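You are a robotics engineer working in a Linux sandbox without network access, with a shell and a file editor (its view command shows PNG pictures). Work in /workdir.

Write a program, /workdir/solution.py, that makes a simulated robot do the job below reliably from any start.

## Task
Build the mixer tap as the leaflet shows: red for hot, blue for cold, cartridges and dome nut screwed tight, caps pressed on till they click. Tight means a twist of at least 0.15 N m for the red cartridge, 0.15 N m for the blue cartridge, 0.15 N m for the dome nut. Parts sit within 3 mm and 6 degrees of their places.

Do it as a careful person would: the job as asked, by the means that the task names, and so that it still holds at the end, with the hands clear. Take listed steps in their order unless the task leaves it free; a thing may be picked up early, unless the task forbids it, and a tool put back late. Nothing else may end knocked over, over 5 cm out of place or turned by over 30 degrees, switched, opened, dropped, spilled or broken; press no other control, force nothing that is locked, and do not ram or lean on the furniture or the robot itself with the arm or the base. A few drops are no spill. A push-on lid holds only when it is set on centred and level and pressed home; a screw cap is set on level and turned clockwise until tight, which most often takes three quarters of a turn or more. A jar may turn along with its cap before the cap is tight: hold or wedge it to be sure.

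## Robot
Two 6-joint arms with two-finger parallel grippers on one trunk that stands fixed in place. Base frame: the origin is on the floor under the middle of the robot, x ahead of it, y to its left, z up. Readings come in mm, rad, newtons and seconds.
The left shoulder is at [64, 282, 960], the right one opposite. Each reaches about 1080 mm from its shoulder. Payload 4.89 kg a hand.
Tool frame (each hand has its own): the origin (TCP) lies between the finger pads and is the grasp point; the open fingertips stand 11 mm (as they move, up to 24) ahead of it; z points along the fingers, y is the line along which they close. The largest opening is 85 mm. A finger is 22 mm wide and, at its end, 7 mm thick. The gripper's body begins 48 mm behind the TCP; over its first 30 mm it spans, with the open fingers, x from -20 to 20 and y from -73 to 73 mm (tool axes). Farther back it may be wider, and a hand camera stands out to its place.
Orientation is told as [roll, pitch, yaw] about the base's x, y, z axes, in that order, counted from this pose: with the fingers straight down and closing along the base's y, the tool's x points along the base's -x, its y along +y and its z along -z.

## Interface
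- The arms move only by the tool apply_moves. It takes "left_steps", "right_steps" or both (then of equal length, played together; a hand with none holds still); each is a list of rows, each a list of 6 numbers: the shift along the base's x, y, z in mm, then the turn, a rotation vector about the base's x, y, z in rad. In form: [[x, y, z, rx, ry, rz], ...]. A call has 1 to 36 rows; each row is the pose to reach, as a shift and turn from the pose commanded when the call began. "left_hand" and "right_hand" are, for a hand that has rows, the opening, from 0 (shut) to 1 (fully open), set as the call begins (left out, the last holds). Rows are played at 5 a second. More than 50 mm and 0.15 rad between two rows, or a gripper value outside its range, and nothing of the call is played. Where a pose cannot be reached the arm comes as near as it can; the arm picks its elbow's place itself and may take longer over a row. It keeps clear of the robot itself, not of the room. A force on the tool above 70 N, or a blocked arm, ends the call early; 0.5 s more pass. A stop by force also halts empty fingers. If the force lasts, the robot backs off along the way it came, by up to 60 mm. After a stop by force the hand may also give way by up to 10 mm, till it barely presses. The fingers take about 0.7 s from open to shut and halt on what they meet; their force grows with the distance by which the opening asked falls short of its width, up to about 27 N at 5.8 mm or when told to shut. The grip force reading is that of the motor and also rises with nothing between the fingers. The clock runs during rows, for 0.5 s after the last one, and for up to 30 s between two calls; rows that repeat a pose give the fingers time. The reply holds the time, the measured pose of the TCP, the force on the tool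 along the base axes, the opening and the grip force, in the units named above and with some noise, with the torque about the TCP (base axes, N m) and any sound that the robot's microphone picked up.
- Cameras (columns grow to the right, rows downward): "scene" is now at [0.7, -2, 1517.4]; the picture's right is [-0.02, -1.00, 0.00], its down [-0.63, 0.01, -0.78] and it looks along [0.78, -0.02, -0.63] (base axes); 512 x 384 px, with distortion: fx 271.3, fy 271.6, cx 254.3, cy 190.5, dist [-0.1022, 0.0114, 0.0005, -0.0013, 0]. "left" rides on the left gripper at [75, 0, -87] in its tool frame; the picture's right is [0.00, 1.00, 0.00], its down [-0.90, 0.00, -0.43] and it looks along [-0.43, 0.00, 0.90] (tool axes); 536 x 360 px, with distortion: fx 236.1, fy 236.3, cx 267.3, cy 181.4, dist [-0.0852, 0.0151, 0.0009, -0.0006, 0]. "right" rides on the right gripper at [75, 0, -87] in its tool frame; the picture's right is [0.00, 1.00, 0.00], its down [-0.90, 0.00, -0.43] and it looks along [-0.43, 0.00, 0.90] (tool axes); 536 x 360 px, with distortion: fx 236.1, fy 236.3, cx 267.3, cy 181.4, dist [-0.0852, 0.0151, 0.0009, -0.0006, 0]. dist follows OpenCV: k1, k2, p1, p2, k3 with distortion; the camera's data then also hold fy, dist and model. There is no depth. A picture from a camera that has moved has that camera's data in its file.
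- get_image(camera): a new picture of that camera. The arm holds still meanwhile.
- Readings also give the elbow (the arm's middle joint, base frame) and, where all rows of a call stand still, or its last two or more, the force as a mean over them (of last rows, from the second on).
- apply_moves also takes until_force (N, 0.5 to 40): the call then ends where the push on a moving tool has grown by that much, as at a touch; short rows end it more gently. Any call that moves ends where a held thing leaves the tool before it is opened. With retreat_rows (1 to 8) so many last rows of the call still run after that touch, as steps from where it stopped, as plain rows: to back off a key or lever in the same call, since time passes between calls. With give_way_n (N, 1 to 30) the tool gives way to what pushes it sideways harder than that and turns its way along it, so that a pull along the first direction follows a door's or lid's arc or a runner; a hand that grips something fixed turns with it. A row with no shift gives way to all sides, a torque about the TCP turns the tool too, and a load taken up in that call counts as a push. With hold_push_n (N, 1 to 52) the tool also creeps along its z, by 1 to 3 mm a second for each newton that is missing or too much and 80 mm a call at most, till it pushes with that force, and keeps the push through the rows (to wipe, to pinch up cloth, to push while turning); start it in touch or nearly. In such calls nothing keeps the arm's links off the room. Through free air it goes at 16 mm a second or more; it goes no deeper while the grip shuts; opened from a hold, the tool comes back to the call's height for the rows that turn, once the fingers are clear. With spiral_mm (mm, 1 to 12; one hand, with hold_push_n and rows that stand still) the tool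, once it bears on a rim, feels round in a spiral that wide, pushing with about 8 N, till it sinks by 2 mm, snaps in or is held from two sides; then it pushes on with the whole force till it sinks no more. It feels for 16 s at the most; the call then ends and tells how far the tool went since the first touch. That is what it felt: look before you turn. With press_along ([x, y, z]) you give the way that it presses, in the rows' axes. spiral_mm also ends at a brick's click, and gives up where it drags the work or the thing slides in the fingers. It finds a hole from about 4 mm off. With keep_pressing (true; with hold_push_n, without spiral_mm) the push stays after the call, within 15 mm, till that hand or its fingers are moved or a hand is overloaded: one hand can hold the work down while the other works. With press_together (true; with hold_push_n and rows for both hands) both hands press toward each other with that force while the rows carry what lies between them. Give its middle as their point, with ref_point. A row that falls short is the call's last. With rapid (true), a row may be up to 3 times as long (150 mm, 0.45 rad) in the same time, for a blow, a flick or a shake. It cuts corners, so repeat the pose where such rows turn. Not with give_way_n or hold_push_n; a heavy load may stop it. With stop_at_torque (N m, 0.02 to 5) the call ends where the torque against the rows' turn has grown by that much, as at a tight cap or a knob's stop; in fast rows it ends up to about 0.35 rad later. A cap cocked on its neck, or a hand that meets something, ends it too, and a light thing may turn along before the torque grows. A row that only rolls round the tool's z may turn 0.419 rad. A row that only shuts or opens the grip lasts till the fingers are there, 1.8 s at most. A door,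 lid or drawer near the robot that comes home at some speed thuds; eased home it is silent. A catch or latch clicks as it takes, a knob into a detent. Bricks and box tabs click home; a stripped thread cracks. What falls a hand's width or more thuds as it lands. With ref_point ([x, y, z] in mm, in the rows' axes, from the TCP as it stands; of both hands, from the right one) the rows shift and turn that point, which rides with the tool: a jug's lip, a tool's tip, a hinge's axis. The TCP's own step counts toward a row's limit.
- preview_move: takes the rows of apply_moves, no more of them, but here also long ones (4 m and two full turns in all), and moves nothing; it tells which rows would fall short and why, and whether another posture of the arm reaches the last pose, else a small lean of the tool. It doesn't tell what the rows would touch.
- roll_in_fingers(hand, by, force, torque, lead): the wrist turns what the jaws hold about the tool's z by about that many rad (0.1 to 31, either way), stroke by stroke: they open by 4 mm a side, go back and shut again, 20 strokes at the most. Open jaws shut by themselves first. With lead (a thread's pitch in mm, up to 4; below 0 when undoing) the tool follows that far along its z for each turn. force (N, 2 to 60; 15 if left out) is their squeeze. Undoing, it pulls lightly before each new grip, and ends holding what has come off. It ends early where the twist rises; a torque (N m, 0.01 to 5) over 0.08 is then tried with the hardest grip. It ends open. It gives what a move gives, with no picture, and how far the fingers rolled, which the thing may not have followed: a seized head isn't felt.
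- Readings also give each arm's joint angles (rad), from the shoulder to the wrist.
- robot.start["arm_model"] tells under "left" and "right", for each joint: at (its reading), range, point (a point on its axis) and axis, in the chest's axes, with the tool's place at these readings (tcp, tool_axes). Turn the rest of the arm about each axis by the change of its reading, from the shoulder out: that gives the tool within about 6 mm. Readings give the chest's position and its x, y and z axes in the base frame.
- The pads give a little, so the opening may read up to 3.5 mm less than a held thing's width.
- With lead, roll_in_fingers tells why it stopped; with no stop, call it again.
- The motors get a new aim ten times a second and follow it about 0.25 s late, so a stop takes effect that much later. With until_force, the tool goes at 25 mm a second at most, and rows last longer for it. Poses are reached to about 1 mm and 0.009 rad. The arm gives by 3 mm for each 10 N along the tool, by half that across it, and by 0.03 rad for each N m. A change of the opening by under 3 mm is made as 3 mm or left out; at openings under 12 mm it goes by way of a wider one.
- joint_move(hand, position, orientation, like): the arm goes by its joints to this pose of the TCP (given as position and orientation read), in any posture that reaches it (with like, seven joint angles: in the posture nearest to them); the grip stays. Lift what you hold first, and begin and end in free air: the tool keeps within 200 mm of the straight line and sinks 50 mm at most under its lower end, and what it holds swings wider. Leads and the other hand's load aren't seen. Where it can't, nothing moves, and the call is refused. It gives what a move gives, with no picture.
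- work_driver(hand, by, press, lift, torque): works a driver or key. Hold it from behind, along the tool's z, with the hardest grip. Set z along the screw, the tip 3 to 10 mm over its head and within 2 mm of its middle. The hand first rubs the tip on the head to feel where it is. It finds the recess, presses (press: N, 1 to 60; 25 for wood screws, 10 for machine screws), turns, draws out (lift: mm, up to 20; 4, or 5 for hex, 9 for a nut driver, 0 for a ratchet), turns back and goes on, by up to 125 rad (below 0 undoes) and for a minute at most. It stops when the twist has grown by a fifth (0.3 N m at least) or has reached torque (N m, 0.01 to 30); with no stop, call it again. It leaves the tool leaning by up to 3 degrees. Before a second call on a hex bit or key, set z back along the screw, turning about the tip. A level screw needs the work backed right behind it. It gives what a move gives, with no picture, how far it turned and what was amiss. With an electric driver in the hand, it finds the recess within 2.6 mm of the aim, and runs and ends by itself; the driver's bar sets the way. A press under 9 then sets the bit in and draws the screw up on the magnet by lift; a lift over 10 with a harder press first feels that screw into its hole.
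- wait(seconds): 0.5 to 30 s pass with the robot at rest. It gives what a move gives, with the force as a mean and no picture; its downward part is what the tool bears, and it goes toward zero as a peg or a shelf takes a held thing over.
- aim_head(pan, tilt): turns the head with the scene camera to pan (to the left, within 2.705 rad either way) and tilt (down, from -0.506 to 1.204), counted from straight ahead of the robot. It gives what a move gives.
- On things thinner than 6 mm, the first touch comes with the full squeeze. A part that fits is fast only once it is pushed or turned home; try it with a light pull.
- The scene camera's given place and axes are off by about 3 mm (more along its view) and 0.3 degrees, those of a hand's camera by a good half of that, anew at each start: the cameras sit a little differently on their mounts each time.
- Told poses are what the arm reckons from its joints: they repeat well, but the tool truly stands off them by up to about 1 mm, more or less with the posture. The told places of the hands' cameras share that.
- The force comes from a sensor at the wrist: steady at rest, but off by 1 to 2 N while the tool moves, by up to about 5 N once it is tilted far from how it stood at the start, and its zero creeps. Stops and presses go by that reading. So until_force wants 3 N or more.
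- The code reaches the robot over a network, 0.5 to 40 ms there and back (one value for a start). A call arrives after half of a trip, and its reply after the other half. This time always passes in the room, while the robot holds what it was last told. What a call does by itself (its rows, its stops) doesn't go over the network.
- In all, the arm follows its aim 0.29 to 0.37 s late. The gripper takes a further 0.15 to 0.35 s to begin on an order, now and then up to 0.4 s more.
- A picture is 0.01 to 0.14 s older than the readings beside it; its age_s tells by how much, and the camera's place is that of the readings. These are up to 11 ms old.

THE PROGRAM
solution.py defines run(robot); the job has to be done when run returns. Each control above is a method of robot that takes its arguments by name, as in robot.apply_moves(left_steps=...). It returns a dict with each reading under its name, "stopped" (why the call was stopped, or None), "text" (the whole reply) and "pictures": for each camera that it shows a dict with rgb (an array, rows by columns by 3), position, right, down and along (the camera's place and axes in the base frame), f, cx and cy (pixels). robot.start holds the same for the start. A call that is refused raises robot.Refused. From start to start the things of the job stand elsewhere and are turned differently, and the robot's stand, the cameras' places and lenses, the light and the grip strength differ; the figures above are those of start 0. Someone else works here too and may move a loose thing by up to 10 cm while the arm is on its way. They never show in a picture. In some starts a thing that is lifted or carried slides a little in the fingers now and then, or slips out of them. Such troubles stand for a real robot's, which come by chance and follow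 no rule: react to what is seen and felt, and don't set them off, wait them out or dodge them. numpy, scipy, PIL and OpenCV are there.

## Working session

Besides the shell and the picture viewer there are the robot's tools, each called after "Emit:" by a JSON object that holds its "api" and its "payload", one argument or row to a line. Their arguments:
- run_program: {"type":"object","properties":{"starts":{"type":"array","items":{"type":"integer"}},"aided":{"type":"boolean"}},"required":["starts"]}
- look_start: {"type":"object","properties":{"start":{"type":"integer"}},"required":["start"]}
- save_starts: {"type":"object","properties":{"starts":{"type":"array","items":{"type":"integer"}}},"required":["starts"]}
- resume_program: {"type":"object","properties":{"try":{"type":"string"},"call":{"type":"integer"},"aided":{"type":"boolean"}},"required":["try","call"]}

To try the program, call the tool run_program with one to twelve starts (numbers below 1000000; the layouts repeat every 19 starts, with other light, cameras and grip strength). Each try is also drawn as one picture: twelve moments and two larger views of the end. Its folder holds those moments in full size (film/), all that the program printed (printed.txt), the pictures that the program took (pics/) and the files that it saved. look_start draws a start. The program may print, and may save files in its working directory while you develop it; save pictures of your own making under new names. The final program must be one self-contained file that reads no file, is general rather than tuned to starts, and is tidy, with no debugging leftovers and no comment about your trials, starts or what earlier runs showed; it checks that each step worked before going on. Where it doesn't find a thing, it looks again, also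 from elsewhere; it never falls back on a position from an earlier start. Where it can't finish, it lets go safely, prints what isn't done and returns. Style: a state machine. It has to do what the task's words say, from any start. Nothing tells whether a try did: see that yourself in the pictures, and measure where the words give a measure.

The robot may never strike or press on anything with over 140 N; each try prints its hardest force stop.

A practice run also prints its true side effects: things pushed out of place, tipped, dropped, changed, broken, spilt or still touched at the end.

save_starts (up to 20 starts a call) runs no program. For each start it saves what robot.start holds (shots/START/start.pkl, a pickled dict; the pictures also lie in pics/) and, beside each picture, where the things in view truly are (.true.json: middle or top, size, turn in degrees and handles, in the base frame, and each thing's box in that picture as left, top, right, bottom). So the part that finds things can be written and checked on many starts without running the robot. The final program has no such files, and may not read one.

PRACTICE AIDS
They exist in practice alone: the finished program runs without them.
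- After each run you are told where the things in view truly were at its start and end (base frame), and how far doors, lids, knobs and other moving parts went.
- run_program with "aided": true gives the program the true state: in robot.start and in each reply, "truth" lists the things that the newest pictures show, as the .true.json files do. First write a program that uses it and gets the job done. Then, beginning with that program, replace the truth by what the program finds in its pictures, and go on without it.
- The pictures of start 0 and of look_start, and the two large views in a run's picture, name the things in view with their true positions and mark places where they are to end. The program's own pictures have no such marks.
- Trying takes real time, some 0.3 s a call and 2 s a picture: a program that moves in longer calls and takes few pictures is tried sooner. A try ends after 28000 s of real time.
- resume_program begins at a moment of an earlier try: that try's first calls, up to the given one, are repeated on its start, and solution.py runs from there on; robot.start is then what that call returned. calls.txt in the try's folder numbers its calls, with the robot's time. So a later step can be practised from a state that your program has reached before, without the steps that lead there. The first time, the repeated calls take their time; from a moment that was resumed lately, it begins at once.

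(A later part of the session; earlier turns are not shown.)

```bash
cd /workdir; cat src/e_tumbled.py
```

```text
# ---------------------------------------------------------------- finding a part that has fallen


def is_bright(rgb, ground):
    return is_grey(rgb, ground) & (lift(rgb, ground) > 0.1)


class Shape(namedtuple("Shape", "contour paint painted waist least flutes", defaults=(0,))):
    """A part as a turned shape.

    Its contour of (radius, height) runs from the hole in its foot to that in its top. Painted and waist are the
    heights between which it has its paint and can be gripped; least is the least score of a match. Flutes run
    along its widest stretch.
    """

    @property
    def middle(self):
        return np.mean(self.painted)

    def radius(self, height):
        radii, heights = np.array(self.contour)[1:-1].T
        return np.interp(height, heights, radii)

    def underside(self, axes):
        """How far it reaches down from its middle, for each of some ways that its axis points."""
        radii, heights = np.array(self.contour).T
        return (np.hypot(axes[:, :1], axes[:, 1:2]) * radii - axes[:, 2:] * (heights - self.middle)).max(1)

    def depth(self, axes):
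        """How far its surface lies straight under its middle."""
        x, y, z = axes.T
        return 1 / np.maximum(np.hypot(x, y) / self.radius(self.middle), abs(z) / self.middle)


CARTRIDGE_CONTOUR = ((0, 0), (10, 0), (10, 10.5), (14, 10.5), (14, 19), (10.6, 19), (10.6, 28),
                     (4, 28), (4, 65), (0, 65))
CAP_CONTOUR = ((4.7, 0), (9.5, 0), (9.6, 11.2), (0, 13))
SHAPES = {
    SEAL: Shape(((4.3, 0), (9.4, 0.7), (9.4, 7.3), (4.3, 8)), is_black, (0, 8), (2, 6), 0.3),
    RED_CARTRIDGE: Shape(CARTRIDGE_CONTOUR, is_red, (19.5, 28), (11, 18), 0.28),
    BLUE_CARTRIDGE: Shape(CARTRIDGE_CONTOUR, is_blue, (19.5, 28), (11, 18), 0.28),
    COVER: Shape(((16.5, 0), (22, 0), (19.8, 26.5), (5.2, 28)), is_bright, (0, 28), (2, 16), 0.24),
    HANDLE: Shape(((6, 0), (18, 0), (23.3, 10.7), (21, 20.7), (4.7, 22.2)), is_cream, (0, 22), (9, 13), 0.3),
    RED_CAP: Shape(CAP_CONTOUR, is_red, (0, 13), (1, 10), 0.33),
    BLUE_CAP: Shape(CAP_CONTOUR, is_blue, (0, 13), (1, 10), 0.33),
    RING: Shape(((10.6, 0), (17.8, 0), (17.8, 5), (10.6, 5)), is_white, (0, 5), (1, 4), 0.4),
    NUT: Shape(((5, 0), (16.3, 0), (16.3, 14), (12.8, 17.7), (0, 22)), is_bright, (0, 22), (2, 12), 0.21, flutes=12),
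}
SLANTS = np.radians(np.arange(0, 181, 3))

# A part in any attitude; its axis points from its foot to its top.
Fallen = namedtuple("Fallen", "score middle axis")


def unit(vectors):
    return vectors / (np.linalg.norm(vectors, axis=-1, keepdims=True) + 1e-9)


def evenly(items, weights, count):
    """So many of some items, picked at even steps of their summed weights."""
    sums = np.cumsum(weights)
    return items[np.searchsorted(sums, (np.arange(count) + 0.5) / count * sums[-1])]


def aspect(shape, slant):
    """What a shape shows to an eye that is slanted from its axis towards x.

    Gives dashes along its edges and spots of its paint, both from its middle, and the edges' whole length.
    """
    eye, corners = np.array([math.sin(slant), 0.0, math.cos(slant)]), np.array(shape.contour, float)
    runs = [np.linspace(a, b, math.ceil(math.dist(a, b)), endpoint=False) for a, b in zip(corners, corners[1:])]
    contour = np.vstack([*runs, corners[-1]])
    spokes = np.array([heading(a) for a in np.linspace(0, 2 * math.pi, 73)])
    net = contour[:, None, :1] * spokes + contour[:, None, 1:] * UP
    knots, upward = net[:-1, :-1], net[1:, :-1]
    facing = np.cross(net[:-1, 1:] - upward, net[1:, 1:] - knots) @ eye
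    front, creased = np.pad(facing > 0, ((1, 1), (0, 0))), (contour[:, None] == corners).all(-1).any(-1)
    fluted = (contour[1:, :1] == corners[:, 0].max()) & (np.arange(72) * shape.flutes % 72 < shape.flutes)
    dashes = np.vstack([np.stack([net[:, :-1], net[:, 1:]], -2)[creased[:, None] & (front[1:] | front[:-1])],
                        np.stack([knots, upward], -2)[(facing > 0) != (np.roll(facing > 0, 1, axis=1) & ~fluted)]])

    def in_sight(points):
        x, y, z = np.moveaxis(points[..., None, :] + np.arange(2, 60, 2)[:, None] * eye, -1, 0)
        return (np.hypot(x, y) > np.interp(z, corners[1:-1, 1], corners[1:-1, 0], 0, 0) - 0.8).all(-1)

    lengths = np.linalg.norm(np.cross(dashes[:, 1] - dashes[:, 0], eye), axis=-1) * in_sight(dashes.mean(1))
    areas = facing.clip(0) * ((abs(knots[..., 2] - shape.middle) <= np.ptp(shape.painted) / 2) * in_sight(knots) + 1e-9)
    spots = evenly(knots.reshape(-1, 3), areas.ravel(), 20)
    return evenly(dashes, lengths, 72) - shape.middle * UP, spots - shape.middle * UP, lengths.sum()


class Hunter:
    """Finds one kind of part, in any attitude, in several pictures of one spot. It leaves out some known columns."""

    def __init__(self, kind, views, room, known=()):
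        self.shape, self.room = SHAPES[kind], room
        self.radius = self.shape.radius(self.shape.middle)
        self.dashes, self.spots, self.lengths = map(np.array, zip(*(aspect(self.shape, slant) for slant in SLANTS)))
        self.finders = [Finder(view, 0, [(x, y, radius + 1.5, top) for x, y, radius, top in known]) for view in views]
        self.paints = [self.paint_map(finder) for finder in self.finders]
        self.random = np.random.default_rng(0)

    def blurred(self, picture, view, radii):
        return cv2.GaussianBlur(picture, (0, 0), radii * self.radius * view.picture["f"] / view.eye[2])

    def paint_map(self, finder):
        """Where a picture has the part's colour, unless all around has it too."""
        rgb = finder.view.rgb
        ground = np.float32(cv2.medianBlur(np.uint8(rgb.clip(0, 255)), 75))
        paint = self.shape.paint(rgb, ground) * finder.slopes[1::ZOOM, 1::ZOOM, 3]
        return paint - self.blurred(paint, finder.view, 2.0)

    def score(self, middles, axes):
        """How well the part matches in each of some poses, less a penalty for sinking in or for hovering."""
        scores = []
        for finder, paint in zip(self.finders, self.paints):
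            sight = unit(finder.view.eye - middles)
            side = unit(np.cross(axes, sight))
            frames = np.stack([np.cross(side, axes), side, axes], 1)
            slants = np.round(np.arccos((sight * axes).sum(1).clip(-1, 1)) / SLANTS[1]).astype(int)
            ends = finder.view.project(middles[:, None] + self.dashes[slants].reshape(len(axes), -1, 3) @ frames)
            agreement = finder.agreement((ends[:, ::2] + ends[:, 1::2]) / 2, ends[:, ::2] - ends[:, 1::2], 0.25)
            painted = sampled(paint, finder.view.project(middles[:, None] + self.spots[slants] @ frames), 0.0)
            weight = self.lengths[slants] / self.lengths.mean()
            scores.append(0.08 + (agreement - 0.08) * weight + 0.25 * painted.mean(1))
        sunk = self.room.skyline(middles) + self.shape.depth(axes) - 2 - middles[:, 2]
        hovering = middles[:, 2] - self.shape.underside(axes) - self.room.ground(middles, self.radius) - 2
        penalty = 0.1 * sunk.clip(0) + 0.01 * hovering.clip(0, 6) + ~self.room.holds(middles, 0.6 * self.radius)
        return np.sum(scores, axis=0) / max(len(scores), 3) + 0.005 * axes[:, 2] - penalty

    def anneal(self, middles, axes, spread):
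        """The best pose that is bred from some, by ever smaller random steps."""
        scores = self.score(middles, axes)
        while spread > 0.15:
            best = np.argsort(-scores)[:math.ceil(8 * spread)]
            parents = self.random.choice(best, 400)
            steps = self.random.normal(size=(2, 400, 3)) * self.random.uniform(0, spread, (2, 400, 1))
            bred = middles[parents] + steps[0], unit(axes[parents] + steps[1] / 10)
            middles, axes = np.vstack([middles[best], bred[0]]), np.vstack([axes[best], bred[1]])
            scores, spread = np.r_[scores[best], self.score(*bred)], 0.8 * spread
        return Fallen(scores.max(), middles[scores.argmax()], axes[scores.argmax()])

    def guesses(self, site, axes):
        """Poses near a point; half of them rest on the ground."""
        middles = site + self.random.normal(size=axes.shape) * 0.3 * self.radius
        middles[:, 2] = np.where(np.arange(len(axes)) % 2, self.room.ground(middles) + self.shape.underside(axes),
                                 np.maximum(middles[:, 2], self.room.skyline(middles) + self.shape.depth(axes)))
        return middles, axes

    def fit(self, site):
        """The best match near a point: of a part that lies anyhow, the other way round, on its foot or on its top."""
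        match = self.anneal(*self.guesses(site, unit(self.random.normal(size=(3000, 3)))), 4.0)
        others = [self.anneal(*self.guesses(near, np.tile(axis, (800, 1))), 1.5)
                  for near, axis in ((match.middle, -match.axis), (site, UP), (site, -UP))]
        return max(match, *others, key=lambda fallen: fallen.score)

    def sites(self, centre):
        """The points around centre at which the part could rest and all pictures show much of its paint."""
        grid, heights, shares = level_grid(at_height(centre, 0), 170, 3.0), np.arange(4, 130, 4)[:, None, None], []
        for finder, paint in zip(self.finders, self.paints):
            blurred = self.blurred(paint, finder.view, 0.6)
            shares.append([sampled(blurred, finder.view.project(grid + height * UP), 0.0) for height in heights])
        skyline = self.room.skyline(grid)
        lowest = skyline + min(self.radius, self.shape.middle) - 3
        highest = ndimage.maximum_filter(skyline, int(self.radius / 2)) + 1.4 * self.radius + 8
        resting = (heights > lowest) & (heights < highest) & self.room.holds(grid, 0.7 * self.radius)
        sites = []
        for layer, row, column in peaks((np.mean(shares, axis=0) + np.min(shares, axis=0)) * resting, 3, 0.1, 300):
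            site = at_height(grid[row, column], heights.flat[layer])
            if all(math.dist(site, other) > self.radius for other in sites):
                sites.append(site)
        return sites[:10]

    def matches(self, centre):
        """The matches around centre that are worth a closer look, best first."""
        found = [fallen for fallen in map(self.fit, self.sites(centre)) if fallen.score > 0.85 * self.shape.least]
        return sorted(found, key=lambda fallen: -fallen.score)

# ---------------------------------------------------------------- standing a part up again


STEEPEST_TILT = math.radians(-60)
PAD_SPOTS = [(across, depth) for across in range(-9, 10, 3) for depth in range(0, 13, 2)]
# Ways to come round a fallen part: the slack, by how much the fingertips may come to rest on something, and the cost.
SQUEEZES = ((16, 0.0, 0), (9, 0.0, 5), (7, 2.5, 15))

# A grip on a fallen part: its middle lies at hold. With the tilt end it can be let go at this height over the ground.
Righting = namedtuple("Righting", "cost width pose hold end height")


def rightings(kind, fallen):
    """The grips across a fallen part's axis, each with the tilt that stands it up best, and those that only move it."""
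    shape, period = SHAPES[kind], math.pi if kind in (SEAL, RING) else 2 * math.pi
    totter = 0.6 * math.atan2(shape.contour[1][0], shape.middle)
    for yaw in ANY_YAW:
        skew = abs(fallen.axis @ heading(yaw + math.pi / 2))
        lean = math.atan2(fallen.axis @ heading(yaw), fallen.axis[2])
        for tilt in TILTS:
            if skew < 0.2:
                ends = np.arange(STEEPEST_TILT, TILTS.max(), 0.05)
                left = abs(wrap(lean + tilt - ends, period))
                costs = np.minimum(10 * (left / totter) ** 2, 20 + 20 * left) + 3 * ends ** 2 + 20 * skew
                cost, end, width, waist = costs.min(), ends[costs.argmin()], kind.width, shape.waist
            elif skew > 0.97 and kind.height < 30:
                cost, end, width, waist = 90, 0.0, kind.height, (shape.middle,) * 2
            else:
                break
            axis, down = fallen.axis @ Pose(None, yaw, tilt).axes, -Pose(None, 0.0, end).axes[2]
            line = (np.linspace(*waist, 9) - shape.middle)[:, None] * axis
            height = shape.underside((Pose(None, 0.0, end).axes @ axis)[None])[0]
            for across, depth in PAD_SPOTS:
                hold = np.array([across, 0.0, tip_length(width) - depth]) - line[4]
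                x, _, z = (hold + line).T
                inside = np.minimum(FINGER_HALF_WIDTH - abs(x), tip_length(width) - z)
                fall = max(0.0, 0.5 - height + (tip_edge(width, end) - hold) @ down)
                if inside[4] >= 2 and fall < 6:
                    yield Righting(cost + 5 * tilt ** 2 + fall - 1.5 * inside.clip(-2, 5).mean(), width,
                                   holding(fallen.middle, hold, yaw, tilt), hold, end, height + fall)


def setting_pose(arm, kind, righting, room):
    """The pose that sets a fallen part down on a clear spot in a tray; None where there is none.

    A hand that leans far points away from the robot, so that its wrist hangs out over the worktop's edge.
    """
    spots = [(tray.at + along * heading(tray.yaw) + across * heading(tray.yaw + math.pi / 2), TRAY_DEPTH / 2 - across)
             for tray in room.trays for along in range(-90, 91, 15) for across in range(65, -16, -16)]
    spots = [(spot, min(room.gap(spot[None]) - kind.width / 2, edge / 2, 30)) for spot, edge in spots]
    yaws = ANY_YAW[np.cos(ANY_YAW) < -0.8] if righting.end < TILTS.min() else ANY_YAW[::3]
    for spot, gap in sorted(spots, key=lambda pair: apart(pair[0], righting.pose.at) / 30 - pair[1]):
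        if gap > 10:
            middle = spot + righting.height * UP
            cost, pose = best_pose(arm, kind.opening, middle, righting.hold, yaws, righting.end, room, 170.0)
            if cost < math.inf:
                return pose
    return None


def plan_righting(arms, kind, fallen, room):
    """How to take a fallen part and set it down upright, or as nearly so as one turn of the wrist allows."""
    ways = sorted(((righting.cost + cost, righting, slack, rest) for righting in rightings(kind, fallen)
                   for slack, rest, cost in SQUEEZES), key=lambda way: way[0])
    roomier = room._replace(back=room.back + LEAFLET_DOUBT)
    options = ((cost + pose_cost(arm, righting.pose, closing_points(righting.width, slack) - rest * UP,
                                 roomier if rest else room, 100.0), arm, righting, slack)
               for cost, righting, slack, rest in ways for arm in arms)
    options = islice((option for option in options if option[0] < math.inf), 150)
    for cost, arm, righting, slack in sorted(options, key=lambda option: option[0])[::5]:
        placing = setting_pose(arm, kind, righting, room)
        if placing is not None:
            part = Part(replace(kind, width=righting.width, slack=slack), fallen.middle)
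            return Grasp(cost, arm, part, righting.hold, righting.pose, placing, False)
    return Grasp(math.inf)
```

```bash
cd /workdir; sed -n 1,360p src/f_job.py
```

```text
# ---------------------------------------------------------------- the job


MOST_SETBACKS = 12
MOST_TRIES = 2
MOST_STROKES = 60
HEIGHT_TOLERANCE = 2.5
HEADING_TOLERANCE = math.radians(2.5)
SNUG_TWIST, TIGHT_TWIST = 0.13, 0.26
CAP_PUSH = 20.0
SWINGS = (0.0, 0.4, -0.4, 0.8, -0.8, 1.3, -1.3)


class State(Enum):
    LOCATE = auto()
    CALIBRATE = auto()
    SURVEY = auto()
    CHOOSE = auto()
    SEARCH = auto()
    SIGHT = auto()
    APPROACH = auto()
    GRIP = auto()
    CARRY = auto()
    LOWER = auto()
    SEAT = auto()
    CLICK = auto()
    START_THREAD = auto()
    SCREW = auto()
    RELEASE = auto()
    CHECK = auto()
    RETAKE = auto()
    SQUARE = auto()
    ALIGN = auto()
    ADVANCE = auto()
    DROPPED = auto()
    HUNT = auto()
    INSPECT = auto()
    FETCH = auto()
    STAND_UP = auto()
    RECOVER = auto()
    GIVE_UP = auto()
    END = auto()


class Job:
    """The state machine. Each state is the method of its name, which gives the next state."""

    def __init__(self, robot):
        self.robot = robot
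        self.arms = [Arm(robot, "left"), Arm(robot, "right")]
        self.body = None
        self.trays = []
        self.loose = []         # the parts that lie about
        self.stands = []        # columns for what the parts rested on at first
        self.done = 0           # steps of the leaflet
        self.begin_step()

    def begin_step(self):
        self.setbacks = 0
        self.blocks = []        # columns for what the fingers have met
        self.tried = []         # where the hand has gone for the part
        self.hunted = []        # the spots at which it has been looked for as a fallen part
        self.leads = []         # where it may lie
        self.mistaken = []      # where it only seemed to lie
        self.fallen = None      # how it lies
        self.grasp = None
        self.hold = None        # where the held part's foot lies in the tool's axes
        self.turned = 0.0       # the held part's yaw from the tool's
        self.last_seen = None
        self.placed = False     # whether the part may be on the tap
        self.fastened = False   # whether it has clicked or come tight
        self.level = 0.0        # its foot's height on the tap
        self.yaw = 0.0          # its yaw there

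    def run(self):
        state = State.LOCATE
        while state is not State.END:
            try:
                state = getattr(self, state.name.lower())()
            except (Trouble, self.robot.Refused, ArithmeticError, ValueError) as trouble:
                remedy = State.DROPPED if isinstance(trouble, Slipped) and self.hold is not None else State.RECOVER
                state = State.END if state is State.GIVE_UP else self.setback(trouble, remedy)

    def setback(self, reason, remedy):
        print(f"Step {self.done + 1}, {self.kind.name}: {reason}")
        self.setbacks += 1
        return remedy if self.setbacks <= MOST_SETBACKS else State.GIVE_UP

    # -- what is where

    @property
    def step(self):
        return LEAFLET[self.done]

    @property
    def kind(self):
        return self.step.kind

    @property
    def target(self):
        """Where the hand takes the present part's foot."""
        return self.body.point(self.step.place, self.step.seat + self.kind.short)

    @property
    def foot(self):
        """Where the held part's foot is."""
        return self.arm.position + self.arm.axes @ self.hold

    def tap_columns(self, steps):
        parts = [Part(step.kind, self.body.point(step.place, step.seat), self.body.front) for step in LEAFLET[:steps]]
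        return self.body.columns() + [column for part in parts for column in part.columns()]

    def room(self, without=None):
        loose = [column for part in self.loose if part is not without for column in part.columns()]
        columns = self.tap_columns(self.done + self.placed) + self.stands + self.blocks + loose
        back = np.mean([slab.at[0] for slab in self.trays or [self.body.plate]]) + LEAFLET_FOOT
        return Room(columns, self.body.plate, self.trays, back)

    def tap_alone(self):
        return self.room()._replace(columns=self.tap_columns(self.done + self.placed))

    def around_target(self):
        return self.room().only(lambda column: apart(column, self.target) > 5)

    def beside_target(self):
        """What stands to either side of the present place, which leaves out the spout's arm."""
        return self.room().only(lambda column: abs((at_height(column, 0) - self.target) @ heading(self.body.yaw)) > 5)

    @property
    def clear(self):
        """The height above which nothing stands."""
        return max(column[3] for column in self.room().columns) + 12

    def aloft(self, pose):
        hanging = 0.0 if self.hold is None else -(pose.axes @ self.hold)[2]
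        return pose.level_with(self.clear + max(hanging, 36.0))

    def riding(self):
        """Points of the fingers and of what they hold, in the tool's axes."""
        points = [finger_points(self.arm.opening)]
        if self.hold is not None:
            axes = Pose(None, 0.0, self.grasp.pose.tilt).axes
            points += [self.hold + (offset * heading(self.turned) + radius * heading(a) + height * UP) @ axes
                       for offset, radius, top in self.kind.columns for a in np.arange(0, 6.2, 0.4)
                       for height in np.linspace(top - 20 if offset else 0, top, 4)]
        return np.vstack(points)

    def tries(self, point):
        return sum(apart(point, spot) < 10 for spot in self.tried)

    def candidates(self):
        return [part for part in self.loose if part.kind is self.kind and self.tries(part.foot) < MOST_TRIES]

    def spots(self):
        """Where to look for a part: where it was last, at the trays, round the tap and along the worktop."""
        plate = self.body.point(POST, 0, PLATE_MIDDLE)
        row = [plate + (0, across, 0) for across in (0, 150, 300, 450, -150, -300, -450)]
        return [self.last_seen] * (self.last_seen is not None) + [tray.at for tray in self.trays] + row

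    def unhunted(self):
        return [spot for spot in self.spots()
                if self.kind in SHAPES and all(apart(spot, old) > 40 for old in self.hunted)]

    def placing_pose(self):
        yaws = placing_yaws(self.kind, self.body, self.turned)
        cost, pose = best_pose(self.arm, self.kind.opening, self.target, self.hold, yaws, self.grasp.pose.tilt,
                               self.around_target(), self.step.mouth + 8 - self.target[2])
        if cost == math.inf:
            raise Trouble("the hand can't bring it to its place")
        return pose

    # -- moves

    def use(self, arm):
        for other in self.arms:
            if other is not arm:
                other.park()
        self.arm = arm

    def rise(self):
        above = self.aloft(self.arm.pose)
        if self.arm.position[2] < above.at[2] - 3:
            self.arm.travel(above, stride=20)

    def fly(self, goal, **options):
        """Rises clear of everything and goes to a pose up there."""
        self.rise()
        self.arm.travel(goal, **options)

    def swing(self, axis, hold, last, tilt, lead, **options):
        """Swings the hand about a part's axis to the yaw last. Gives whether it was stopped and how far it turned."""
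        arm = self.arm
        first = arm.unwound(arm.pose)
        path = [holding(at_height(axis, max(axis[2] + lead * (yaw - first), self.step.seat)), hold, yaw, tilt)
                for yaw in np.linspace(first, last, int(abs(last - first) / 0.005) + 2)[1:]]
        stopped = arm.follow(path, **options)
        return stopped, first - arm.unwound(arm.pose)

    def take(self, hold):
        """Notes that the fingers hold the part, so that where it has been looked for no longer counts."""
        self.hold, self.tried, self.hunted, self.mistaken = hold, [], [], []

    def note_blocks(self):
        """Notes that the fingertips have met something."""
        opening = self.arm.opening
        tips = np.array([(0, side * (opening / 2 + 3), tip_length(opening)) for side in (-1, 1)])
        self.blocks += [(x, y, 1, z + 3) for x, y, z in self.arm.pose.carries(tips)]

    def check_hold(self):
        if self.arm.opening < self.kind.width - 6:
            raise Slipped("it slipped out of the fingers")

    def let_go(self):
        self.last_seen, self.yaw = self.foot, self.arm.pose.yaw + self.turned
        self.placed, self.hold = self.grasp.for_tap and apart(self.foot, self.target) < 50, None
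        self.arm.set_fingers(self.kind.opening)

    def free_hand(self):
        """Leaves what the hand holds on the tap, or else where it came from."""
        arm = self.arm
        if self.hold is not None:
            if apart(self.foot, self.target) > 8 or self.foot[2] > self.step.mouth:
                back = holding(self.grasp.part.foot, self.hold, self.grasp.pose.yaw, self.grasp.pose.tilt)
                self.fly(self.aloft(back))
                arm.feel(back.raised(-3), 3.0, 5)
            self.let_go()
        elif self.body is not None and arm.position[2] < self.clear + 30:
            arm.set_fingers(max(arm.opening, self.kind.opening))

    # -- measurements

    def measure_body(self, near):
        """Measures the body with the working hand, from as near to a pose as it can. Tells whether that worked."""
        tried = []
        for pose in dot_lookouts(self.arm, self.aloft(near), self.body, self.riding(), self.tap_alone(), SWINGS):
            if all(apart(pose.at, other.at) + 100 * abs(pose.yaw - other.yaw) > 60 for other in tried):
                tried.append(pose)
                self.fly(pose)
                view = self.arm.look()
                pixels = dot_pixels(view, self.body)
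                body = None if pixels is None else fit_body(view, pixels, self.body)
                if body is not None:
                    self.body = body
                    return True
                if len(tried) == 5:
                    break
        return False

    def touch(self, pose, opening, force):
        """Comes down with the fingertips towards a pose. Gives how far above it they are stopped."""
        arm = self.arm
        self.fly(self.aloft(pose), opening=opening)
        if not arm.feel(pose.raised(10), 5.0, 5):
            arm.feel(pose.raised(-9 - 0.3 * force), 1.0, force)
        excess = arm.position[2] - pose.at[2]
        self.rise()
        return excess

    def look_down(self, point, swing=0.0):
        """Looks down on a spot with the hand on that side."""
        self.use(max(self.arms, key=lambda arm: arm.sign * point[1]))
        self.fly(overhead(self.arm, point, 200, swing), opening=0)
        return self.arm.look()

    def look_round(self, point):
        """Looks closely at a point from all sides, with the hand on that side."""
        self.use(max(self.arms, key=lambda arm: arm.sign * point[1]))
        views = []
        for pose in close_lookouts(self.arm, point, self.room()):
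            self.fly(pose.level_with(max(pose.at[2], self.clear + 50)), opening=0)
            self.arm.travel(pose, stride=20)
            views.append(self.arm.look())
        return views

    def note_parts(self, view):
        """Brings the list of loose parts up to date with a new picture."""
        finder = Finder(view, self.arm.opening, self.tap_columns(self.done))
        seen = [part for part in finder.parts(self.body)
                if part.kind.stand or all(apart(part.foot, stand) > stand[2] for stand in self.stands)]
        for old in self.loose:
            twin = next((new for new in seen if apart(new.foot, old.foot) < 15), None)
            if twin is None and (not finder.would_show(old) or finder.find_again(old, 3)):
                seen.append(old)
            elif twin is not None and twin.kind is not old.kind:
                outranks = list(LOOKS).index(old.kind) < list(LOOKS).index(twin.kind) and finder.find_again(old, 3)
                if outranks or not finder.would_show(twin):
                    seen[seen.index(twin)] = old
        self.loose = seen

    def spout_heading(self):
        hub = self.body.point(POST, next(step.seat for step in LEAFLET if step.kind is SPOUT))
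        for swing in SWINGS[:5]:
            self.fly(overhead(self.arm, hub + 50 * heading(self.body.front), self.clear + 70, swing), opening=0)
            yaw, score = Finder(self.arm.look(), 0).best_yaw(SPOUT, hub)
            if score > LOOKS[SPOUT].least:
                return hub, yaw
        raise Trouble("the spout's arm can't be seen")

    # -- states

    def locate(self):
        """Finds the body and the trays with the head's camera."""
        for arm in self.arms:
            arm.park()
        for pan in (0.0, 0.35, -0.35):
            self.robot.aim_head(pan=pan, tilt=0.7)
            scene = View(self.robot.get_image(camera="scene")["pictures"]["scene"], USUAL_WORKTOP)
            body, self.trays = find_body(scene), find_trays(scene) or self.trays
            if body is not None:
                self.body = body
                break
        if self.body is None:
            return self.setback("the mixer body can't be found", State.GIVE_UP)
        return State.CALIBRATE

    def calibrate(self):
        """Finds how a hand's camera sits, and how high the worktop is for that arm."""
        arm = next((arm for arm in self.arms if not arm.calibrated), None)
        if arm is None:
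            return State.CHECK if self.placed else State.SURVEY
        self.use(arm)
        middle = at_height(self.body.dots().mean(0), 165)
        bearing = arm.posture(Pose(middle, 0.0, 0.0))[2]
        shots = []
        for yaw in bearing + np.array([-2.5, -1.25, 0.0, 1.25, 2.5]):
            near = Pose(middle + 40 * heading(yaw), yaw, 0.0)
            pose = next(dot_lookouts(arm, near, self.body, finger_points(0), self.tap_alone(), SWINGS[:3]), None)
            if pose is not None:
                self.fly(pose, opening=0)
                view = arm.look()
                pixels = dot_pixels(view, self.body)
                if pixels is not None:
                    shots.append((view.picture, pixels))
        if len(shots) < 3:
            raise Trouble("the body's dots can't be seen")
        _, body, worktop, misfit = fit_mount(shots, self.body, arm.worktop, 30.0)
        if misfit > 0.6 + 0.1 * self.setbacks:
            raise Trouble("the pictures of the body don't agree")
        self.body = body
        arm.set_worktop(worktop)
        excess = self.touch(touching_pose(arm, body.point(POST, PLATE_TOP, 80), 0, ANY_YAW, self.room()), 0, 4)
        if abs(excess) > 8:
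            raise Trouble("the plate is not felt where it was seen")
        arm.set_worktop(worktop + excess)
        arm.mount, self.body, _, _ = fit_mount(shots, body, arm.worktop, 0.01)
        arm.gains = colour_gains([View(picture, arm.worktop, arm.mount) for picture, _ in shots], self.body)
        arm.calibrated = True
        return State.CALIBRATE

    def survey(self):
        self.trays.sort(key=lambda tray: -self.arm.sign * tray.at[1])
        for index, tray in enumerate(self.trays):
            view = self.look_down(tray.at)
            self.trays[index] = fit_tray(view, tray)
            self.note_parts(view)
        self.stands = self.stands or [column for part in self.loose for column in part.columns(part.kind.stand)]
        return State.CHOOSE
```

```bash
cd /workdir; sed -n 360,706p src/f_job.py
```

```text
    def choose(self):
        """Picks out a part for this step, rather a clear match in a tray than a doubtful one beside it."""
        grasps = [plan_grasp(self.arms, part, self.body, self.target, self.room(part), self.clear)
                  for part in self.candidates()]
        if not grasps:
            return State.SEARCH
        self.grasp = min(grasps, key=lambda grasp: grasp.cost + 40 * (grasp.part.foot[2] == 0) - 30 * grasp.part.score)
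        if self.grasp.arm is None:
            self.blocks, self.last_seen = [], self.grasp.part.foot
            self.tried.append(self.last_seen)
            return self.setback("no hand can take it", State.HUNT)
        self.use(self.grasp.arm)
        return State.SIGHT

    def sight(self):
        """Measures the body with the arm that will bring the part, standing much as it will then."""
        if not self.measure_body(self.grasp.placing):
            raise Trouble("the body's dots can't be seen")
        return State.APPROACH

    def search(self):
        """Looks for a part that stands upright. If that has led nowhere, it may have fallen over."""
        if self.setbacks > 2 and self.unhunted():
            return State.HUNT
        for swing in (0.0,) if self.unhunted() else (0.0, 1.5, -1.5):
            for spot in self.spots():
                self.note_parts(self.look_down(spot, swing))
                if self.candidates():
                    return State.CHOOSE
        return State.HUNT if self.unhunted() else self.setback("it can't be found", State.GIVE_UP)

    def approach(self):
        """Looks at the part from above and again from just over it."""
        arm, kind, self.last_seen = self.arm, self.kind, self.grasp.part.foot
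        self.tried.append(self.last_seen)
        self.fly(self.aloft(self.grasp.pose), opening=kind.opening)
        self.note_parts(arm.look())
        part = next((part for part in self.loose if part.kind is kind and apart(part.foot, self.last_seen) < 15), None)
        if part is None:
            return self.setback("it is not where it was", State.SEARCH)
        grasp = plan_grasp([arm], part, self.body, self.target, self.room(part), self.clear)
        if grasp.arm is None:
            return self.setback("this hand can't take it", State.CHOOSE)
        self.fly(self.aloft(grasp.pose))
        arm.feel(grasp.pose.raised(kind.height + 12 - kind.grip), 5.0, 6)
        seen = Finder(arm.look(), arm.opening).find_again(part, 12)
        self.loose.remove(part)
        if seen is None:
            return self.setback("it is not there on a closer look", State.SEARCH)
        self.loose.append(seen)
        yaw = grasp.pose.yaw + (wrap(seen.yaw - part.yaw, 2 * math.pi / kind.faces) if kind.faces else 0.0)
        pose = holding(seen.foot, grasp.hold, yaw, grasp.pose.tilt)
        self.grasp = grasp._replace(part=seen, pose=pose)
        arm.travel(pose.level_with(arm.position[2] - 3))
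        return State.GRIP

    def grip(self):
        """Goes down round the part, shuts the fingers and lifts it a little."""
        arm, kind, part, pose = self.arm, self.kind, self.grasp.part, self.grasp.pose
        remedy = State.CHECK if self.placed else State.CHOOSE
        if arm.feel(pose, 4.0, 6) and arm.position[2] > pose.at[2] + 2.5:
            self.note_blocks()
            self.rise()
            return self.setback("the fingers met something on the way down", remedy)
        arm.settle()
        arm.set_fingers(kind.squeeze)
        if kind.faces > 2 and 0 < arm.opening - kind.width - 2 < 4:
            # The fingers stand on two corners.
            turn = -math.copysign(math.pi / kind.faces, arm.posture(pose)[1])
            part.yaw, pose = part.yaw + turn, holding(part.foot, self.grasp.hold, pose.yaw + turn, pose.tilt)
            arm.set_fingers(kind.opening)
            arm.travel(pose)
            arm.set_fingers(kind.squeeze)
        if abs(arm.opening + 1 - kind.width) > 3.5:
            arm.set_fingers(kind.opening)
            self.rise()
            return self.setback("the fingers did not get it", remedy)
        self.take((part.foot - arm.position) @ arm.axes * (1, 0, 1))
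        self.turned = part.yaw - arm.pose.yaw
        self.loose = [other for other in self.loose if apart(other.foot, part.foot) > 15]
        on_tap, self.placed = self.placed, False
        if not arm.feel(pose.raised(40 if kind is SPOUT else 12), 4.0, 8):
            return State.CARRY
        self.check_hold()
        if on_tap:
            return State.SEAT
        self.let_go()
        self.tried = [part.foot] * MOST_TRIES
        return self.setback("it can't be lifted", State.SEARCH)

    def carry(self):
        """Takes the part over its place, and sees that the body has stayed where it was."""
        arm = self.arm
        self.rise()
        start, goal = arm.pose, self.aloft(self.placing_pose())
        sweep = np.linspace(arm.unwound(start), arm.unwound(goal)) + self.turned
        if self.kind is SPOUT and np.cos(sweep).max() > 0.5:
            # Its long arm swings round clear of what stands behind the trays.
            front = (start.at + goal.at) / 2 - (60, 0, 0)
            arm.travel(start._replace(at=front), goal._replace(at=front), goal)
        else:
            arm.travel(goal)
        if (self.setbacks or not body_in_place(arm.look(), self.body)) and not self.measure_body(goal):
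            raise Trouble("the body's dots can't be seen")
        return State.LOWER

    def lower(self):
        """Brings the part down, slowly over the mouth of its place, until it meets something."""
        arm, pose = self.arm, self.placing_pose()
        near = pose.raised(self.step.mouth - self.target[2] + 10)
        if apart(arm.aim_at, pose.at) > 0.4 or abs(wrap(arm.pose.yaw - pose.yaw)) > 0.02:
            self.fly(self.aloft(pose))
        arm.snapped = False
        if not (arm.position[2] > near.at[2] + 12 and arm.feel(near, 5.0, 5)) and not arm.feel(pose.raised(-7), 1.5, 5):
            return self.setback("it met nothing at its place", State.CARRY)
        self.check_hold()
        return State.SEAT

    def seat(self):
        """Helps a part in that is held up. One that has slid in the fingers seems to stay a little high."""
        if self.foot[2] > self.target[2] + (0.8 if self.kind.threaded else 1.5):
            self.arm.feel_round()
        leeway = max(min(4 + 2 * self.setbacks, 10), 0.4 * (self.step.mouth - self.target[2]))
        if self.foot[2] > self.target[2] + leeway:
            return self.setback("it did not go in", State.CARRY)
        return State.START_THREAD if self.kind.threaded else State.CLICK if self.kind in CAPS else State.RELEASE

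    def click(self):
        if not self.arm.snapped:
            self.arm.feel(self.arm.pose.raised(-16), 1.0, CAP_PUSH)
        self.fastened = self.arm.snapped
        return State.RELEASE

    def start_thread(self):
        """Gives the part its first turn with the grip that brought it."""
        arm, tilt, foot = self.arm, self.grasp.pose.tilt, at_height(self.target, self.foot[2])
        self.hold = (foot - arm.position) @ arm.axes * (1, 0, 1)
        last = stroke_end(arm, self.kind, foot, self.hold, arm.unwound(arm.pose), tilt, self.around_target(), -1)
        _, turn = self.swing(foot, self.hold, last, tilt, THREAD_LEAD, turn=0.1, stop_at_torque=SNUG_TWIST)
        self.level = max(min(foot[2], self.target[2]) - THREAD_LEAD * turn, self.step.seat)
        self.let_go()
        return State.SCREW

    def screw(self):
        """Turns the part stroke by stroke, quickly until it is snug and then slowly until it is tight."""
        kind = self.kind
        strokes = plan_strokes(self.arms, self.arm, kind, self.target, self.around_target())
        if strokes.arm is None:
            raise Trouble("no hand can turn it")
        arm, tilt, hold = strokes.arm, strokes.tilt, nominal_hold(kind, strokes.tilt)
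        around = apart(arm.position + arm.axes @ hold, self.target) < 5 and arm.position[2] < self.clear + 20
        if not around or abs(tilt - arm.pose.tilt) > 0.02:
            self.rise()
            self.use(arm)
            yaw = (strokes.first + strokes.last) / 2
            self.measure_body(holding(self.target, hold, yaw, tilt))
            entry = holding(at_height(self.target, self.level), hold, yaw, tilt)
            self.fly(self.aloft(entry), opening=kind.opening)
            if arm.feel(entry, 4.0, 6):
                raise Trouble("the fingers met something on the way down")
        to_go, stops = (self.level - self.step.seat) / THREAD_LEAD + 4 * math.pi, 0
        for _ in range(MOST_STROKES):
            foot = at_height(self.target, self.level)
            first = min(strokes.first, strokes.last + 3.0) if stops else strokes.first
            first -= (first - self.yaw - math.pi / 2) % (math.pi / 3) if kind.faces else 0.0
            self.swing(foot, hold, first, tilt, 0.0)
            arm.settle()
            arm.set_fingers(0)
            if not -3 < arm.opening - kind.width < (4.5 if kind.faces else 2.5):
                arm.set_fingers(kind.opening)
                self.placed = False
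                return self.setback("it does not stand in its thread", State.HUNT)
            last = max(strokes.last, first - 1.0) if stops else strokes.last
            pace, twist = (0.03, TIGHT_TWIST) if stops else (0.1, SNUG_TWIST)
            stopped, turn = self.swing(foot, hold, last, tilt, THREAD_LEAD, turn=pace, stop_at_torque=twist)
            loaded = arm.twist_about(foot)
            arm.set_fingers(kind.opening)
            self.level, self.yaw = max(self.level - THREAD_LEAD * turn, self.step.seat), arm.pose.yaw - math.pi / 2
            to_go, stops = to_go - turn, stops + 1 if stopped else 0
            self.fastened = stops > 2 or (stops == 2 and abs(loaded - arm.twist_about(foot)) > 0.19)
            if self.fastened or to_go < 0:
                break
        self.rise()
        return State.CHECK

    def release(self):
        self.let_go()
        self.rise()
        return State.CHECK

    def check(self):
        """Feels for the part's top. A cap that has not clicked is pressed home with the same move."""
        step, kind, (opening, top) = self.step, self.kind, self.kind.gauge
        self.measure_body(self.arm.pose._replace(at=self.target))
        seat = self.body.point(step.place, step.seat)
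        pose = touching_pose(self.arm, seat + top * UP, opening, ANY_YAW, self.around_target())
        excess = self.touch(pose, opening, 1.4 * CAP_PUSH if kind in CAPS and not self.fastened else 4)
        self.level = step.mouth if kind is SEAL else step.seat + excess
        if excess < -HEIGHT_TOLERANCE or (kind is SEAL and not Finder(self.arm.look(), opening).sees_seal(seat)):
            self.placed = self.fastened = False
            return self.setback("it is not on the tap", State.HUNT)
        if kind.threaded and excess < kind.short - 1 and not (self.fastened and excess < HEIGHT_TOLERANCE):
            return self.setback("it is not tight yet", State.SCREW)
        if excess > HEIGHT_TOLERANCE:
            return self.setback(f"it stands {excess:.0f} mm too high", State.RETAKE)
        return State.ALIGN if kind in (SPOUT, NUT) else State.SQUARE if kind is HANDLE else State.ADVANCE

    def retake(self):
        """Comes over a part that has not gone down on the tap, to set it on anew."""
        part, self.fastened = Part(self.kind, at_height(self.target, self.level), self.yaw), False
        grasp = plan_grasp([self.arm], part, self.body, self.target, self.beside_target(), self.clear)
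        if grasp.arm is None:
            raise Trouble("the hand can't take it off again")
        self.grasp = grasp
        self.fly(self.aloft(grasp.pose), opening=self.kind.opening)
        return State.GRIP

    def square(self):
        """Sees that a handle stands square to the body, and else has it set on anew."""
        pose = plumb_lookout(self.arm, at_height(self.target, self.clear + 130), self.room())
        if pose is None:
            return self.setback("it can't be seen from straight above", State.ADVANCE)
        self.fly(pose, opening=0)
        self.yaw = Finder(self.arm.look(), 0).handle_yaw(self.target)
        error = wrap(self.yaw - self.body.yaw, 2 * math.pi / HANDLE.faces)
        if abs(error) < HEADING_TOLERANCE * min(1.5 + 0.05 * self.setbacks, 2.0):
            return State.ADVANCE
        return self.setback(f"it stood {math.degrees(error):.0f} degrees askew", State.RETAKE)

    def align(self):
        """Sees that the spout points out over the plate's front, and else leads it there between the fingers."""
        hub, yaw = self.spout_heading()
        error = wrap(yaw - self.body.front)
        if abs(error) < HEADING_TOLERANCE:
            return State.ADVANCE
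        arm, opening, turn = self.arm, 2 * TUBE_RADIUS + 16, -np.clip(error, -0.5, 0.5)
        spot = hub + 55 * (heading(yaw) + TUBE_SLOPE * UP) - TUBE_RADIUS * UP
        pose = touching_pose(arm, spot, opening, (yaw, yaw + math.pi), self.beside_target())
        self.fly(self.aloft(pose), opening=opening)
        if not arm.feel(pose, 4.0, 6):
            arm.feel(holding(hub, (hub - pose.at) @ pose.axes, pose.yaw + turn, pose.tilt), 2.0, 8)
            arm.set_fingers(2 * TUBE_RADIUS)
            arm.set_fingers(opening)
        self.rise()
        return self.setback(f"the spout pointed {math.degrees(error):.0f} degrees off", State.ALIGN)

    def advance(self):
        if self.step is LEAFLET[-1]:
            for arm in self.arms:
                arm.park()
            print("The tap is built.")
            return State.END
        self.done += 1
        self.begin_step()
        return State.CHOOSE

    def dropped(self):
        """A part that has left the fingers may have gone onto the tap or back onto its stand, or lie anywhere near."""
        self.let_go()
        over_stand = self.kind.stand and apart(self.last_seen, self.grasp.part.foot) < 10
        return State.CHECK if self.placed else State.SEARCH if over_stand else State.HUNT

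    def hunt(self):
        """Looks over the next spot from three sides for the part in any attitude: in the open, and on other things."""
        kind, spot = self.kind, next(iter(self.unhunted()), None)
        if spot is None:
            return State.SEARCH
        self.hunted.append(spot)
        self.loose = [part for part in self.loose if not self.tries(part.foot)]
        views, room = [self.look_down(spot, swing) for swing in (-2.0, 0.01, 2.0)], self.room()
        leads = Hunter(kind, views, room, room.columns).matches(spot)[:3] + Hunter(kind, views, room).matches(spot)[:2]
        self.leads = [lead.middle for lead in leads]
        return State.INSPECT

    def inspect(self):
        """Follows up the next lead. A part that stands free in a tray is taken as usual; any other is fetched."""
        self.leads = [lead for lead in self.leads
                      if self.tries(lead) < 2 * MOST_TRIES and all(math.dist(lead, old) > 8 for old in self.mistaken)]
        if not self.leads:
            return State.HUNT
        kind, shape, lead, room = self.kind, SHAPES[self.kind], self.leads.pop(0), self.room()
        views = self.look_round(lead)
        self.fallen = Hunter(kind, views, room).fit(lead) if views else Fallen(0.0, lead, UP)
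        score, middle, axis = self.fallen
        if score < shape.least:
            self.mistaken.append(lead)
            return State.INSPECT
        self.last_seen = foot = at_height(middle, TRAY_FLOOR)
        upright = (abs(axis[2]) if kind in (SEAL, RING) else axis[2]) > 0.94
        in_tray = room.ground(foot[None], kind.width / 2)[0] == TRAY_FLOOR
        if upright and in_tray and abs(middle[2] - shape.middle - TRAY_FLOOR) < 3 and not self.tries(foot):
            self.loose.append(Part(kind, foot, score=score))
            return State.CHOOSE
        return self.setback("it does not stand free in a tray", State.FETCH)

    def fetch(self):
        """Takes a fallen part between the fingers."""
        self.grasp = plan_righting(self.arms, self.kind, self.fallen, self.room())
        self.tried.append(self.last_seen)
        if self.grasp.arm is None:
            self.blocks = []
            return self.setback("no hand can take it as it lies", State.INSPECT)
        arm, pose, kind = self.grasp.arm, self.grasp.pose, self.grasp.part.kind
        self.use(arm)
        self.fly(self.aloft(pose), opening=kind.opening)
        if (arm.feel(pose.raised(12), 5.0, 5) or arm.feel(pose, 1.5, 4)) and arm.position[2] > pose.at[2] + 3.5:
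            self.note_blocks()
        else:
            arm.set_fingers(kind.squeeze)
            if -5 < arm.opening - kind.width < 6:
                self.take(self.grasp.hold)
                return State.STAND_UP
            arm.set_fingers(kind.opening)
        self.hunted = []
        return self.setback("the fingers did not get it as it lies", State.HUNT)

    def stand_up(self):
        """Lifts the fallen part, turns it upright and sets it down in a tray."""
        arm, pose, height = self.arm, self.grasp.placing, self.clear + 36 + self.kind.height
        if arm.feel(arm.pose.raised(20), 4.0, 10):
            self.let_go()
            self.mistaken.append(self.fallen.middle)
            return self.setback("it can't be lifted", State.HUNT)
        start, goal = arm.pose.level_with(height), pose.level_with(height)
        arm.travel(start, stride=20)
        arm.travel(start._replace(tilt=0.0), goal._replace(tilt=0.0), goal)
        if not arm.feel(pose.raised(15), 5.0, 5):
            arm.feel(pose, 1.5, 4)
        self.leads = [self.foot]
        self.let_go()
        return State.INSPECT

    def recover(self):
        self.free_hand()
        return State.LOCATE

    def give_up(self):
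        print("Not done:", ", ".join(step.kind.name for step in LEAFLET[self.done:]))
        self.free_hand()
        for arm in self.arms:
            arm.park()
        return State.END


def run(robot):
    Job(robot).run()
```

```bash
cd /workdir; ls runs/035_start106; ls runs/035_start106/film; cat ld.py; cat hook_sd.py; cat src/z_dev.py; cat build.sh
```

```text
calls.txt
film
film.png
pics
printed.txt
solution.py
00_0s.png
01_28s.png
02_74s.png
03_113s.png
04_182s.png
05_266s.png
06_416s.png
07_582s.png
08_720s.png
09_843s.png
10_1046s.png
11_1178s.png
import json, glob, os, sys, pickle, math, numpy as np, cv2
from PIL import Image
def src(letters):
    return ''.join(open(f).read() for f in sorted(glob.glob('/workdir/src/[a-y]_*.py')) if os.path.basename(f)[0] in letters)
def load(f):
    j=json.load(open(f[:-4]+'.json')); j['rgb']=np.array(Image.open(f).convert('RGB')); return j
def hook(job):
    """drops the spout, and takes the pictures that a hunt would"""
    import random
    rnd = random.Random(int(abs(job.robot.start['left_position'][0] * 1000 + job.robot.start['right_position'][1] * 77)))
    def carry(self):
        arm = self.arm; CUR['state'] = 'drop'
        goal = self.aloft(self.placing_pose()); u = rnd.random()
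        try:
            if u < 0.55:
                top = self.aloft(arm.pose)
                arm.travel(top.level_with(arm.position[2] + (top.at[2] - arm.position[2]) * rnd.uniform(0.2, 0.9)), stride=20)
                at = self.foot; arm.go(top._replace(at=top.at + (rnd.uniform(-15, 5), rnd.uniform(-5, 15), 0)), stride=20, opening=self.kind.width + 7)
            else:
                self.rise(); s = arm.pose; f = rnd.uniform(0.02, 0.85)
                y0, y1 = arm.unwound(s), arm.unwound(goal)
                arm.travel(Pose(s.at + f * (goal.at - s.at) - (40 * min(1, 5 * f), 0, 0), y0 + f * (y1 - y0), s.tilt), stride=20)
                at = self.foot; arm.go(goal, stride=20, opening=self.kind.width + 7)
        except Slipped: at = self.foot
        self.hold = None
        self.robot.wait(seconds=2)
        CUR['state'] = 'hunt'; t = None
        for sw in (-2.0, 0.01, 2.0):
            self.look_down(at, sw); t = t or next((t for t in self.robot.truth or [] if 'spout' in t['name']), None)
        SUM['drop'] = dict(at=at.tolist(), t=t, cols=np.array(self.room().columns).tolist(), back=self.room().back)
        if t:
            CUR['state'] = 'inspect'
            self.look_round(np.array(t['centre']) - 860 * UP)
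        return State.END
    Job.carry = carry
    Job.tap_columns = lambda self, steps: self.body.columns() + [(*self.body.point(p, 0)[:2], 4, 108) for p in (HOT, COLD)]

# ================= dev
import json, pickle, time
KINDS = {k.name: k for k in (SEAL, RED_CARTRIDGE, BLUE_CARTRIDGE, COVER, HANDLE, RED_CAP, BLUE_CAP, RING, SPOUT, NUT)}
LOG = []; PICS = {}; CUR = {}; SUM = {'seat': [], 'gauge': [], 'w': [], 'spiral': [], 'other': []}
class Spy:
    def __init__(s, robot):
        s.r = robot; s.start = robot.start; s.Refused = robot.Refused; s.n = CALL0; s.last = {}
    def get_image(s, camera):
        r = s.r.get_image(camera=camera); s.n += 1; s.truth = r.get('truth')
        job = CUR['job']; arm = job.arm
        PICS[len(PICS)] = dict(camera=camera, truth=r.get('truth'), mount=arm.mount.tolist(), gains=arm.gains.tolist(), trays=[[*t.at, t.yaw] for t in job.trays], worktop=arm.worktop, state=CUR.get('state'),
            done=job.done, at=arm.position.tolist(), axes=arm.axes.tolist(), w=arm.opening, hold=None if job.hold is None else list(job.hold), turned=job.turned,
            body=None if job.body is None else list(job.body), loose=[(p.kind.name, list(p.foot), p.yaw, float(p.score)) for p in job.loose])
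        msg = ''
        if r.get('truth'):
            c = [t for t in r['truth'] if t['name'] == job.kind.name]
            if c:
                t = min(c, key=lambda t: apart(t['centre'], arm.position))
                rel = (np.array(t['centre']) - arm.position - arm.worktop * UP) @ arm.axes
                msg = f"{t['name']} {t['centre']} yaw {t.get('yaw')} tilt {t.get('tilt')} rel {rel.round(1)}"
        LOG.append(f"{s.n} pic #{len(PICS) - 1} {msg}")
        return r
    def __getattr__(s, name):
        def call(**kw):
            r = getattr(s.r, name)(**kw); s.n += 1
            h = 'left' if 'left_steps' in kw else 'right'
            rows = kw.get(h + '_steps', [[]])
            opts = {k: (round(float(v), 2) if isinstance(v, float) else v) for k, v in kw.items() if not k.endswith('_steps') and k != 'press_along'}
            extra = [l[:150] for l in r['text'].split('\n') if not l.startswith(('stopped', 'left_', 'right_', 't:', 'chest', 'head', 'left joints', 'right joints'))]
            LOG.append(f"{s.n} t{r['t']} {h[0]} {len(rows)}r {np.round(rows[-1], 1).tolist()} {opts or ''} > {r[h + '_position']} {r[h + '_orientation']} F{r[h + '_ft_force']} T{r[h + '_wrist_torque']} w{r[h + '_grip_width']} {(r['stopped'] or '')[:90]} {extra or ''}")
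            if 'spiral_mm' in kw: SUM['spiral'].append(CUR['job'].done)
            return r
        return call
_print = print
def print(*a):
    _print(*a); LOG.append('# ' + ' '.join(map(str, a)))
def _wrap_state(name):
    f = getattr(Job, name)
    def g(self):
        CUR['state'] = name
        LOG.append(f"== {name} {self.done} {self.kind.name}")
        if name in ('choose', 'search'): pickle.dump(dict(n=self.robot.n, body=tuple(self.body), done=self.done, stands=self.stands, trays=[tuple(t) for t in self.trays], last_seen=self.last_seen, loose=[(p.kind.name, p.foot, p.yaw, p.score) for p in self.loose], arms=[(a.mount, a.worktop, a.gains) for a in self.arms]), open(f'state_{self.robot.n}.pkl', 'wb'))
        if name == 'seat': SUM['seat'].append(round(float(self.foot[2] - self.target[2]), 1)); LOG.append(f"   {(self.foot - self.target).round(1)}")
        r = f(self)
        if name == 'survey': LOG.append(f"   {[(a.mount.round(1).tolist(), round(a.worktop, 2)) for a in self.arms]} {np.round(self.body, 2)}"); SUM['other'].append(len(self.loose))
        if name in ('survey', 'search'): LOG.append('   ' + str([(p.kind.name[:8], p.foot.round().tolist(), round(float(p.score), 2)) for p in self.loose]))
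        if name == 'grip': SUM['w'].append(self.arm.opening)
        if name == 'approach' and r is State.GRIP: LOG.append(f"   {self.arm.side} yaw {self.grasp.pose.yaw:.2f} tilt {math.degrees(self.grasp.pose.tilt):.0f} foot {self.grasp.part.foot.round(1)} {self.grasp.part.score:.2f}")
        return r
    setattr(Job, name, g)
for _s in State:
    if _s is not State.END: _wrap_state(_s.name.lower())
_touch, _head = Job.touch, Job.spout_heading
def touch(self, *a):
    e = _touch(self, *a); SUM['gauge'].append(round(float(e), 1)); LOG.append(f"   gauge {e:.1f}"); return e
def head(self):
    r = _head(self); SUM['other'].append(round(math.degrees(wrap(r[1] - self.body.front)), 1)); return r
Job.touch, Job.spout_heading = touch, head
def run(robot):
    job = CUR['job'] = Job(Spy(robot))
    job.done = FIRST
    try:
        hook(job)
        job.run()
    finally:
        open('log.txt', 'w').write('\n'.join(LOG)); json.dump(PICS, open('pics.json', 'w')); json.dump(SUM, open('sum.json', 'w'))
def hook(job): pass
#!/bin/bash
# build.sh final | dev [FIRST] [hookfile]
cd /workdir/src
if [ "$1" = final ]; then cat [a-y]_*.py > ../solution.py
else (cat [a-y]_*.py; echo "CALL0 = 0; FIRST = ${2:-0}"; cat z_dev.py; [ -n "$3" ] && cat ../$3) > ../solution.py; fi
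python -m py_compile ../solution.py
```

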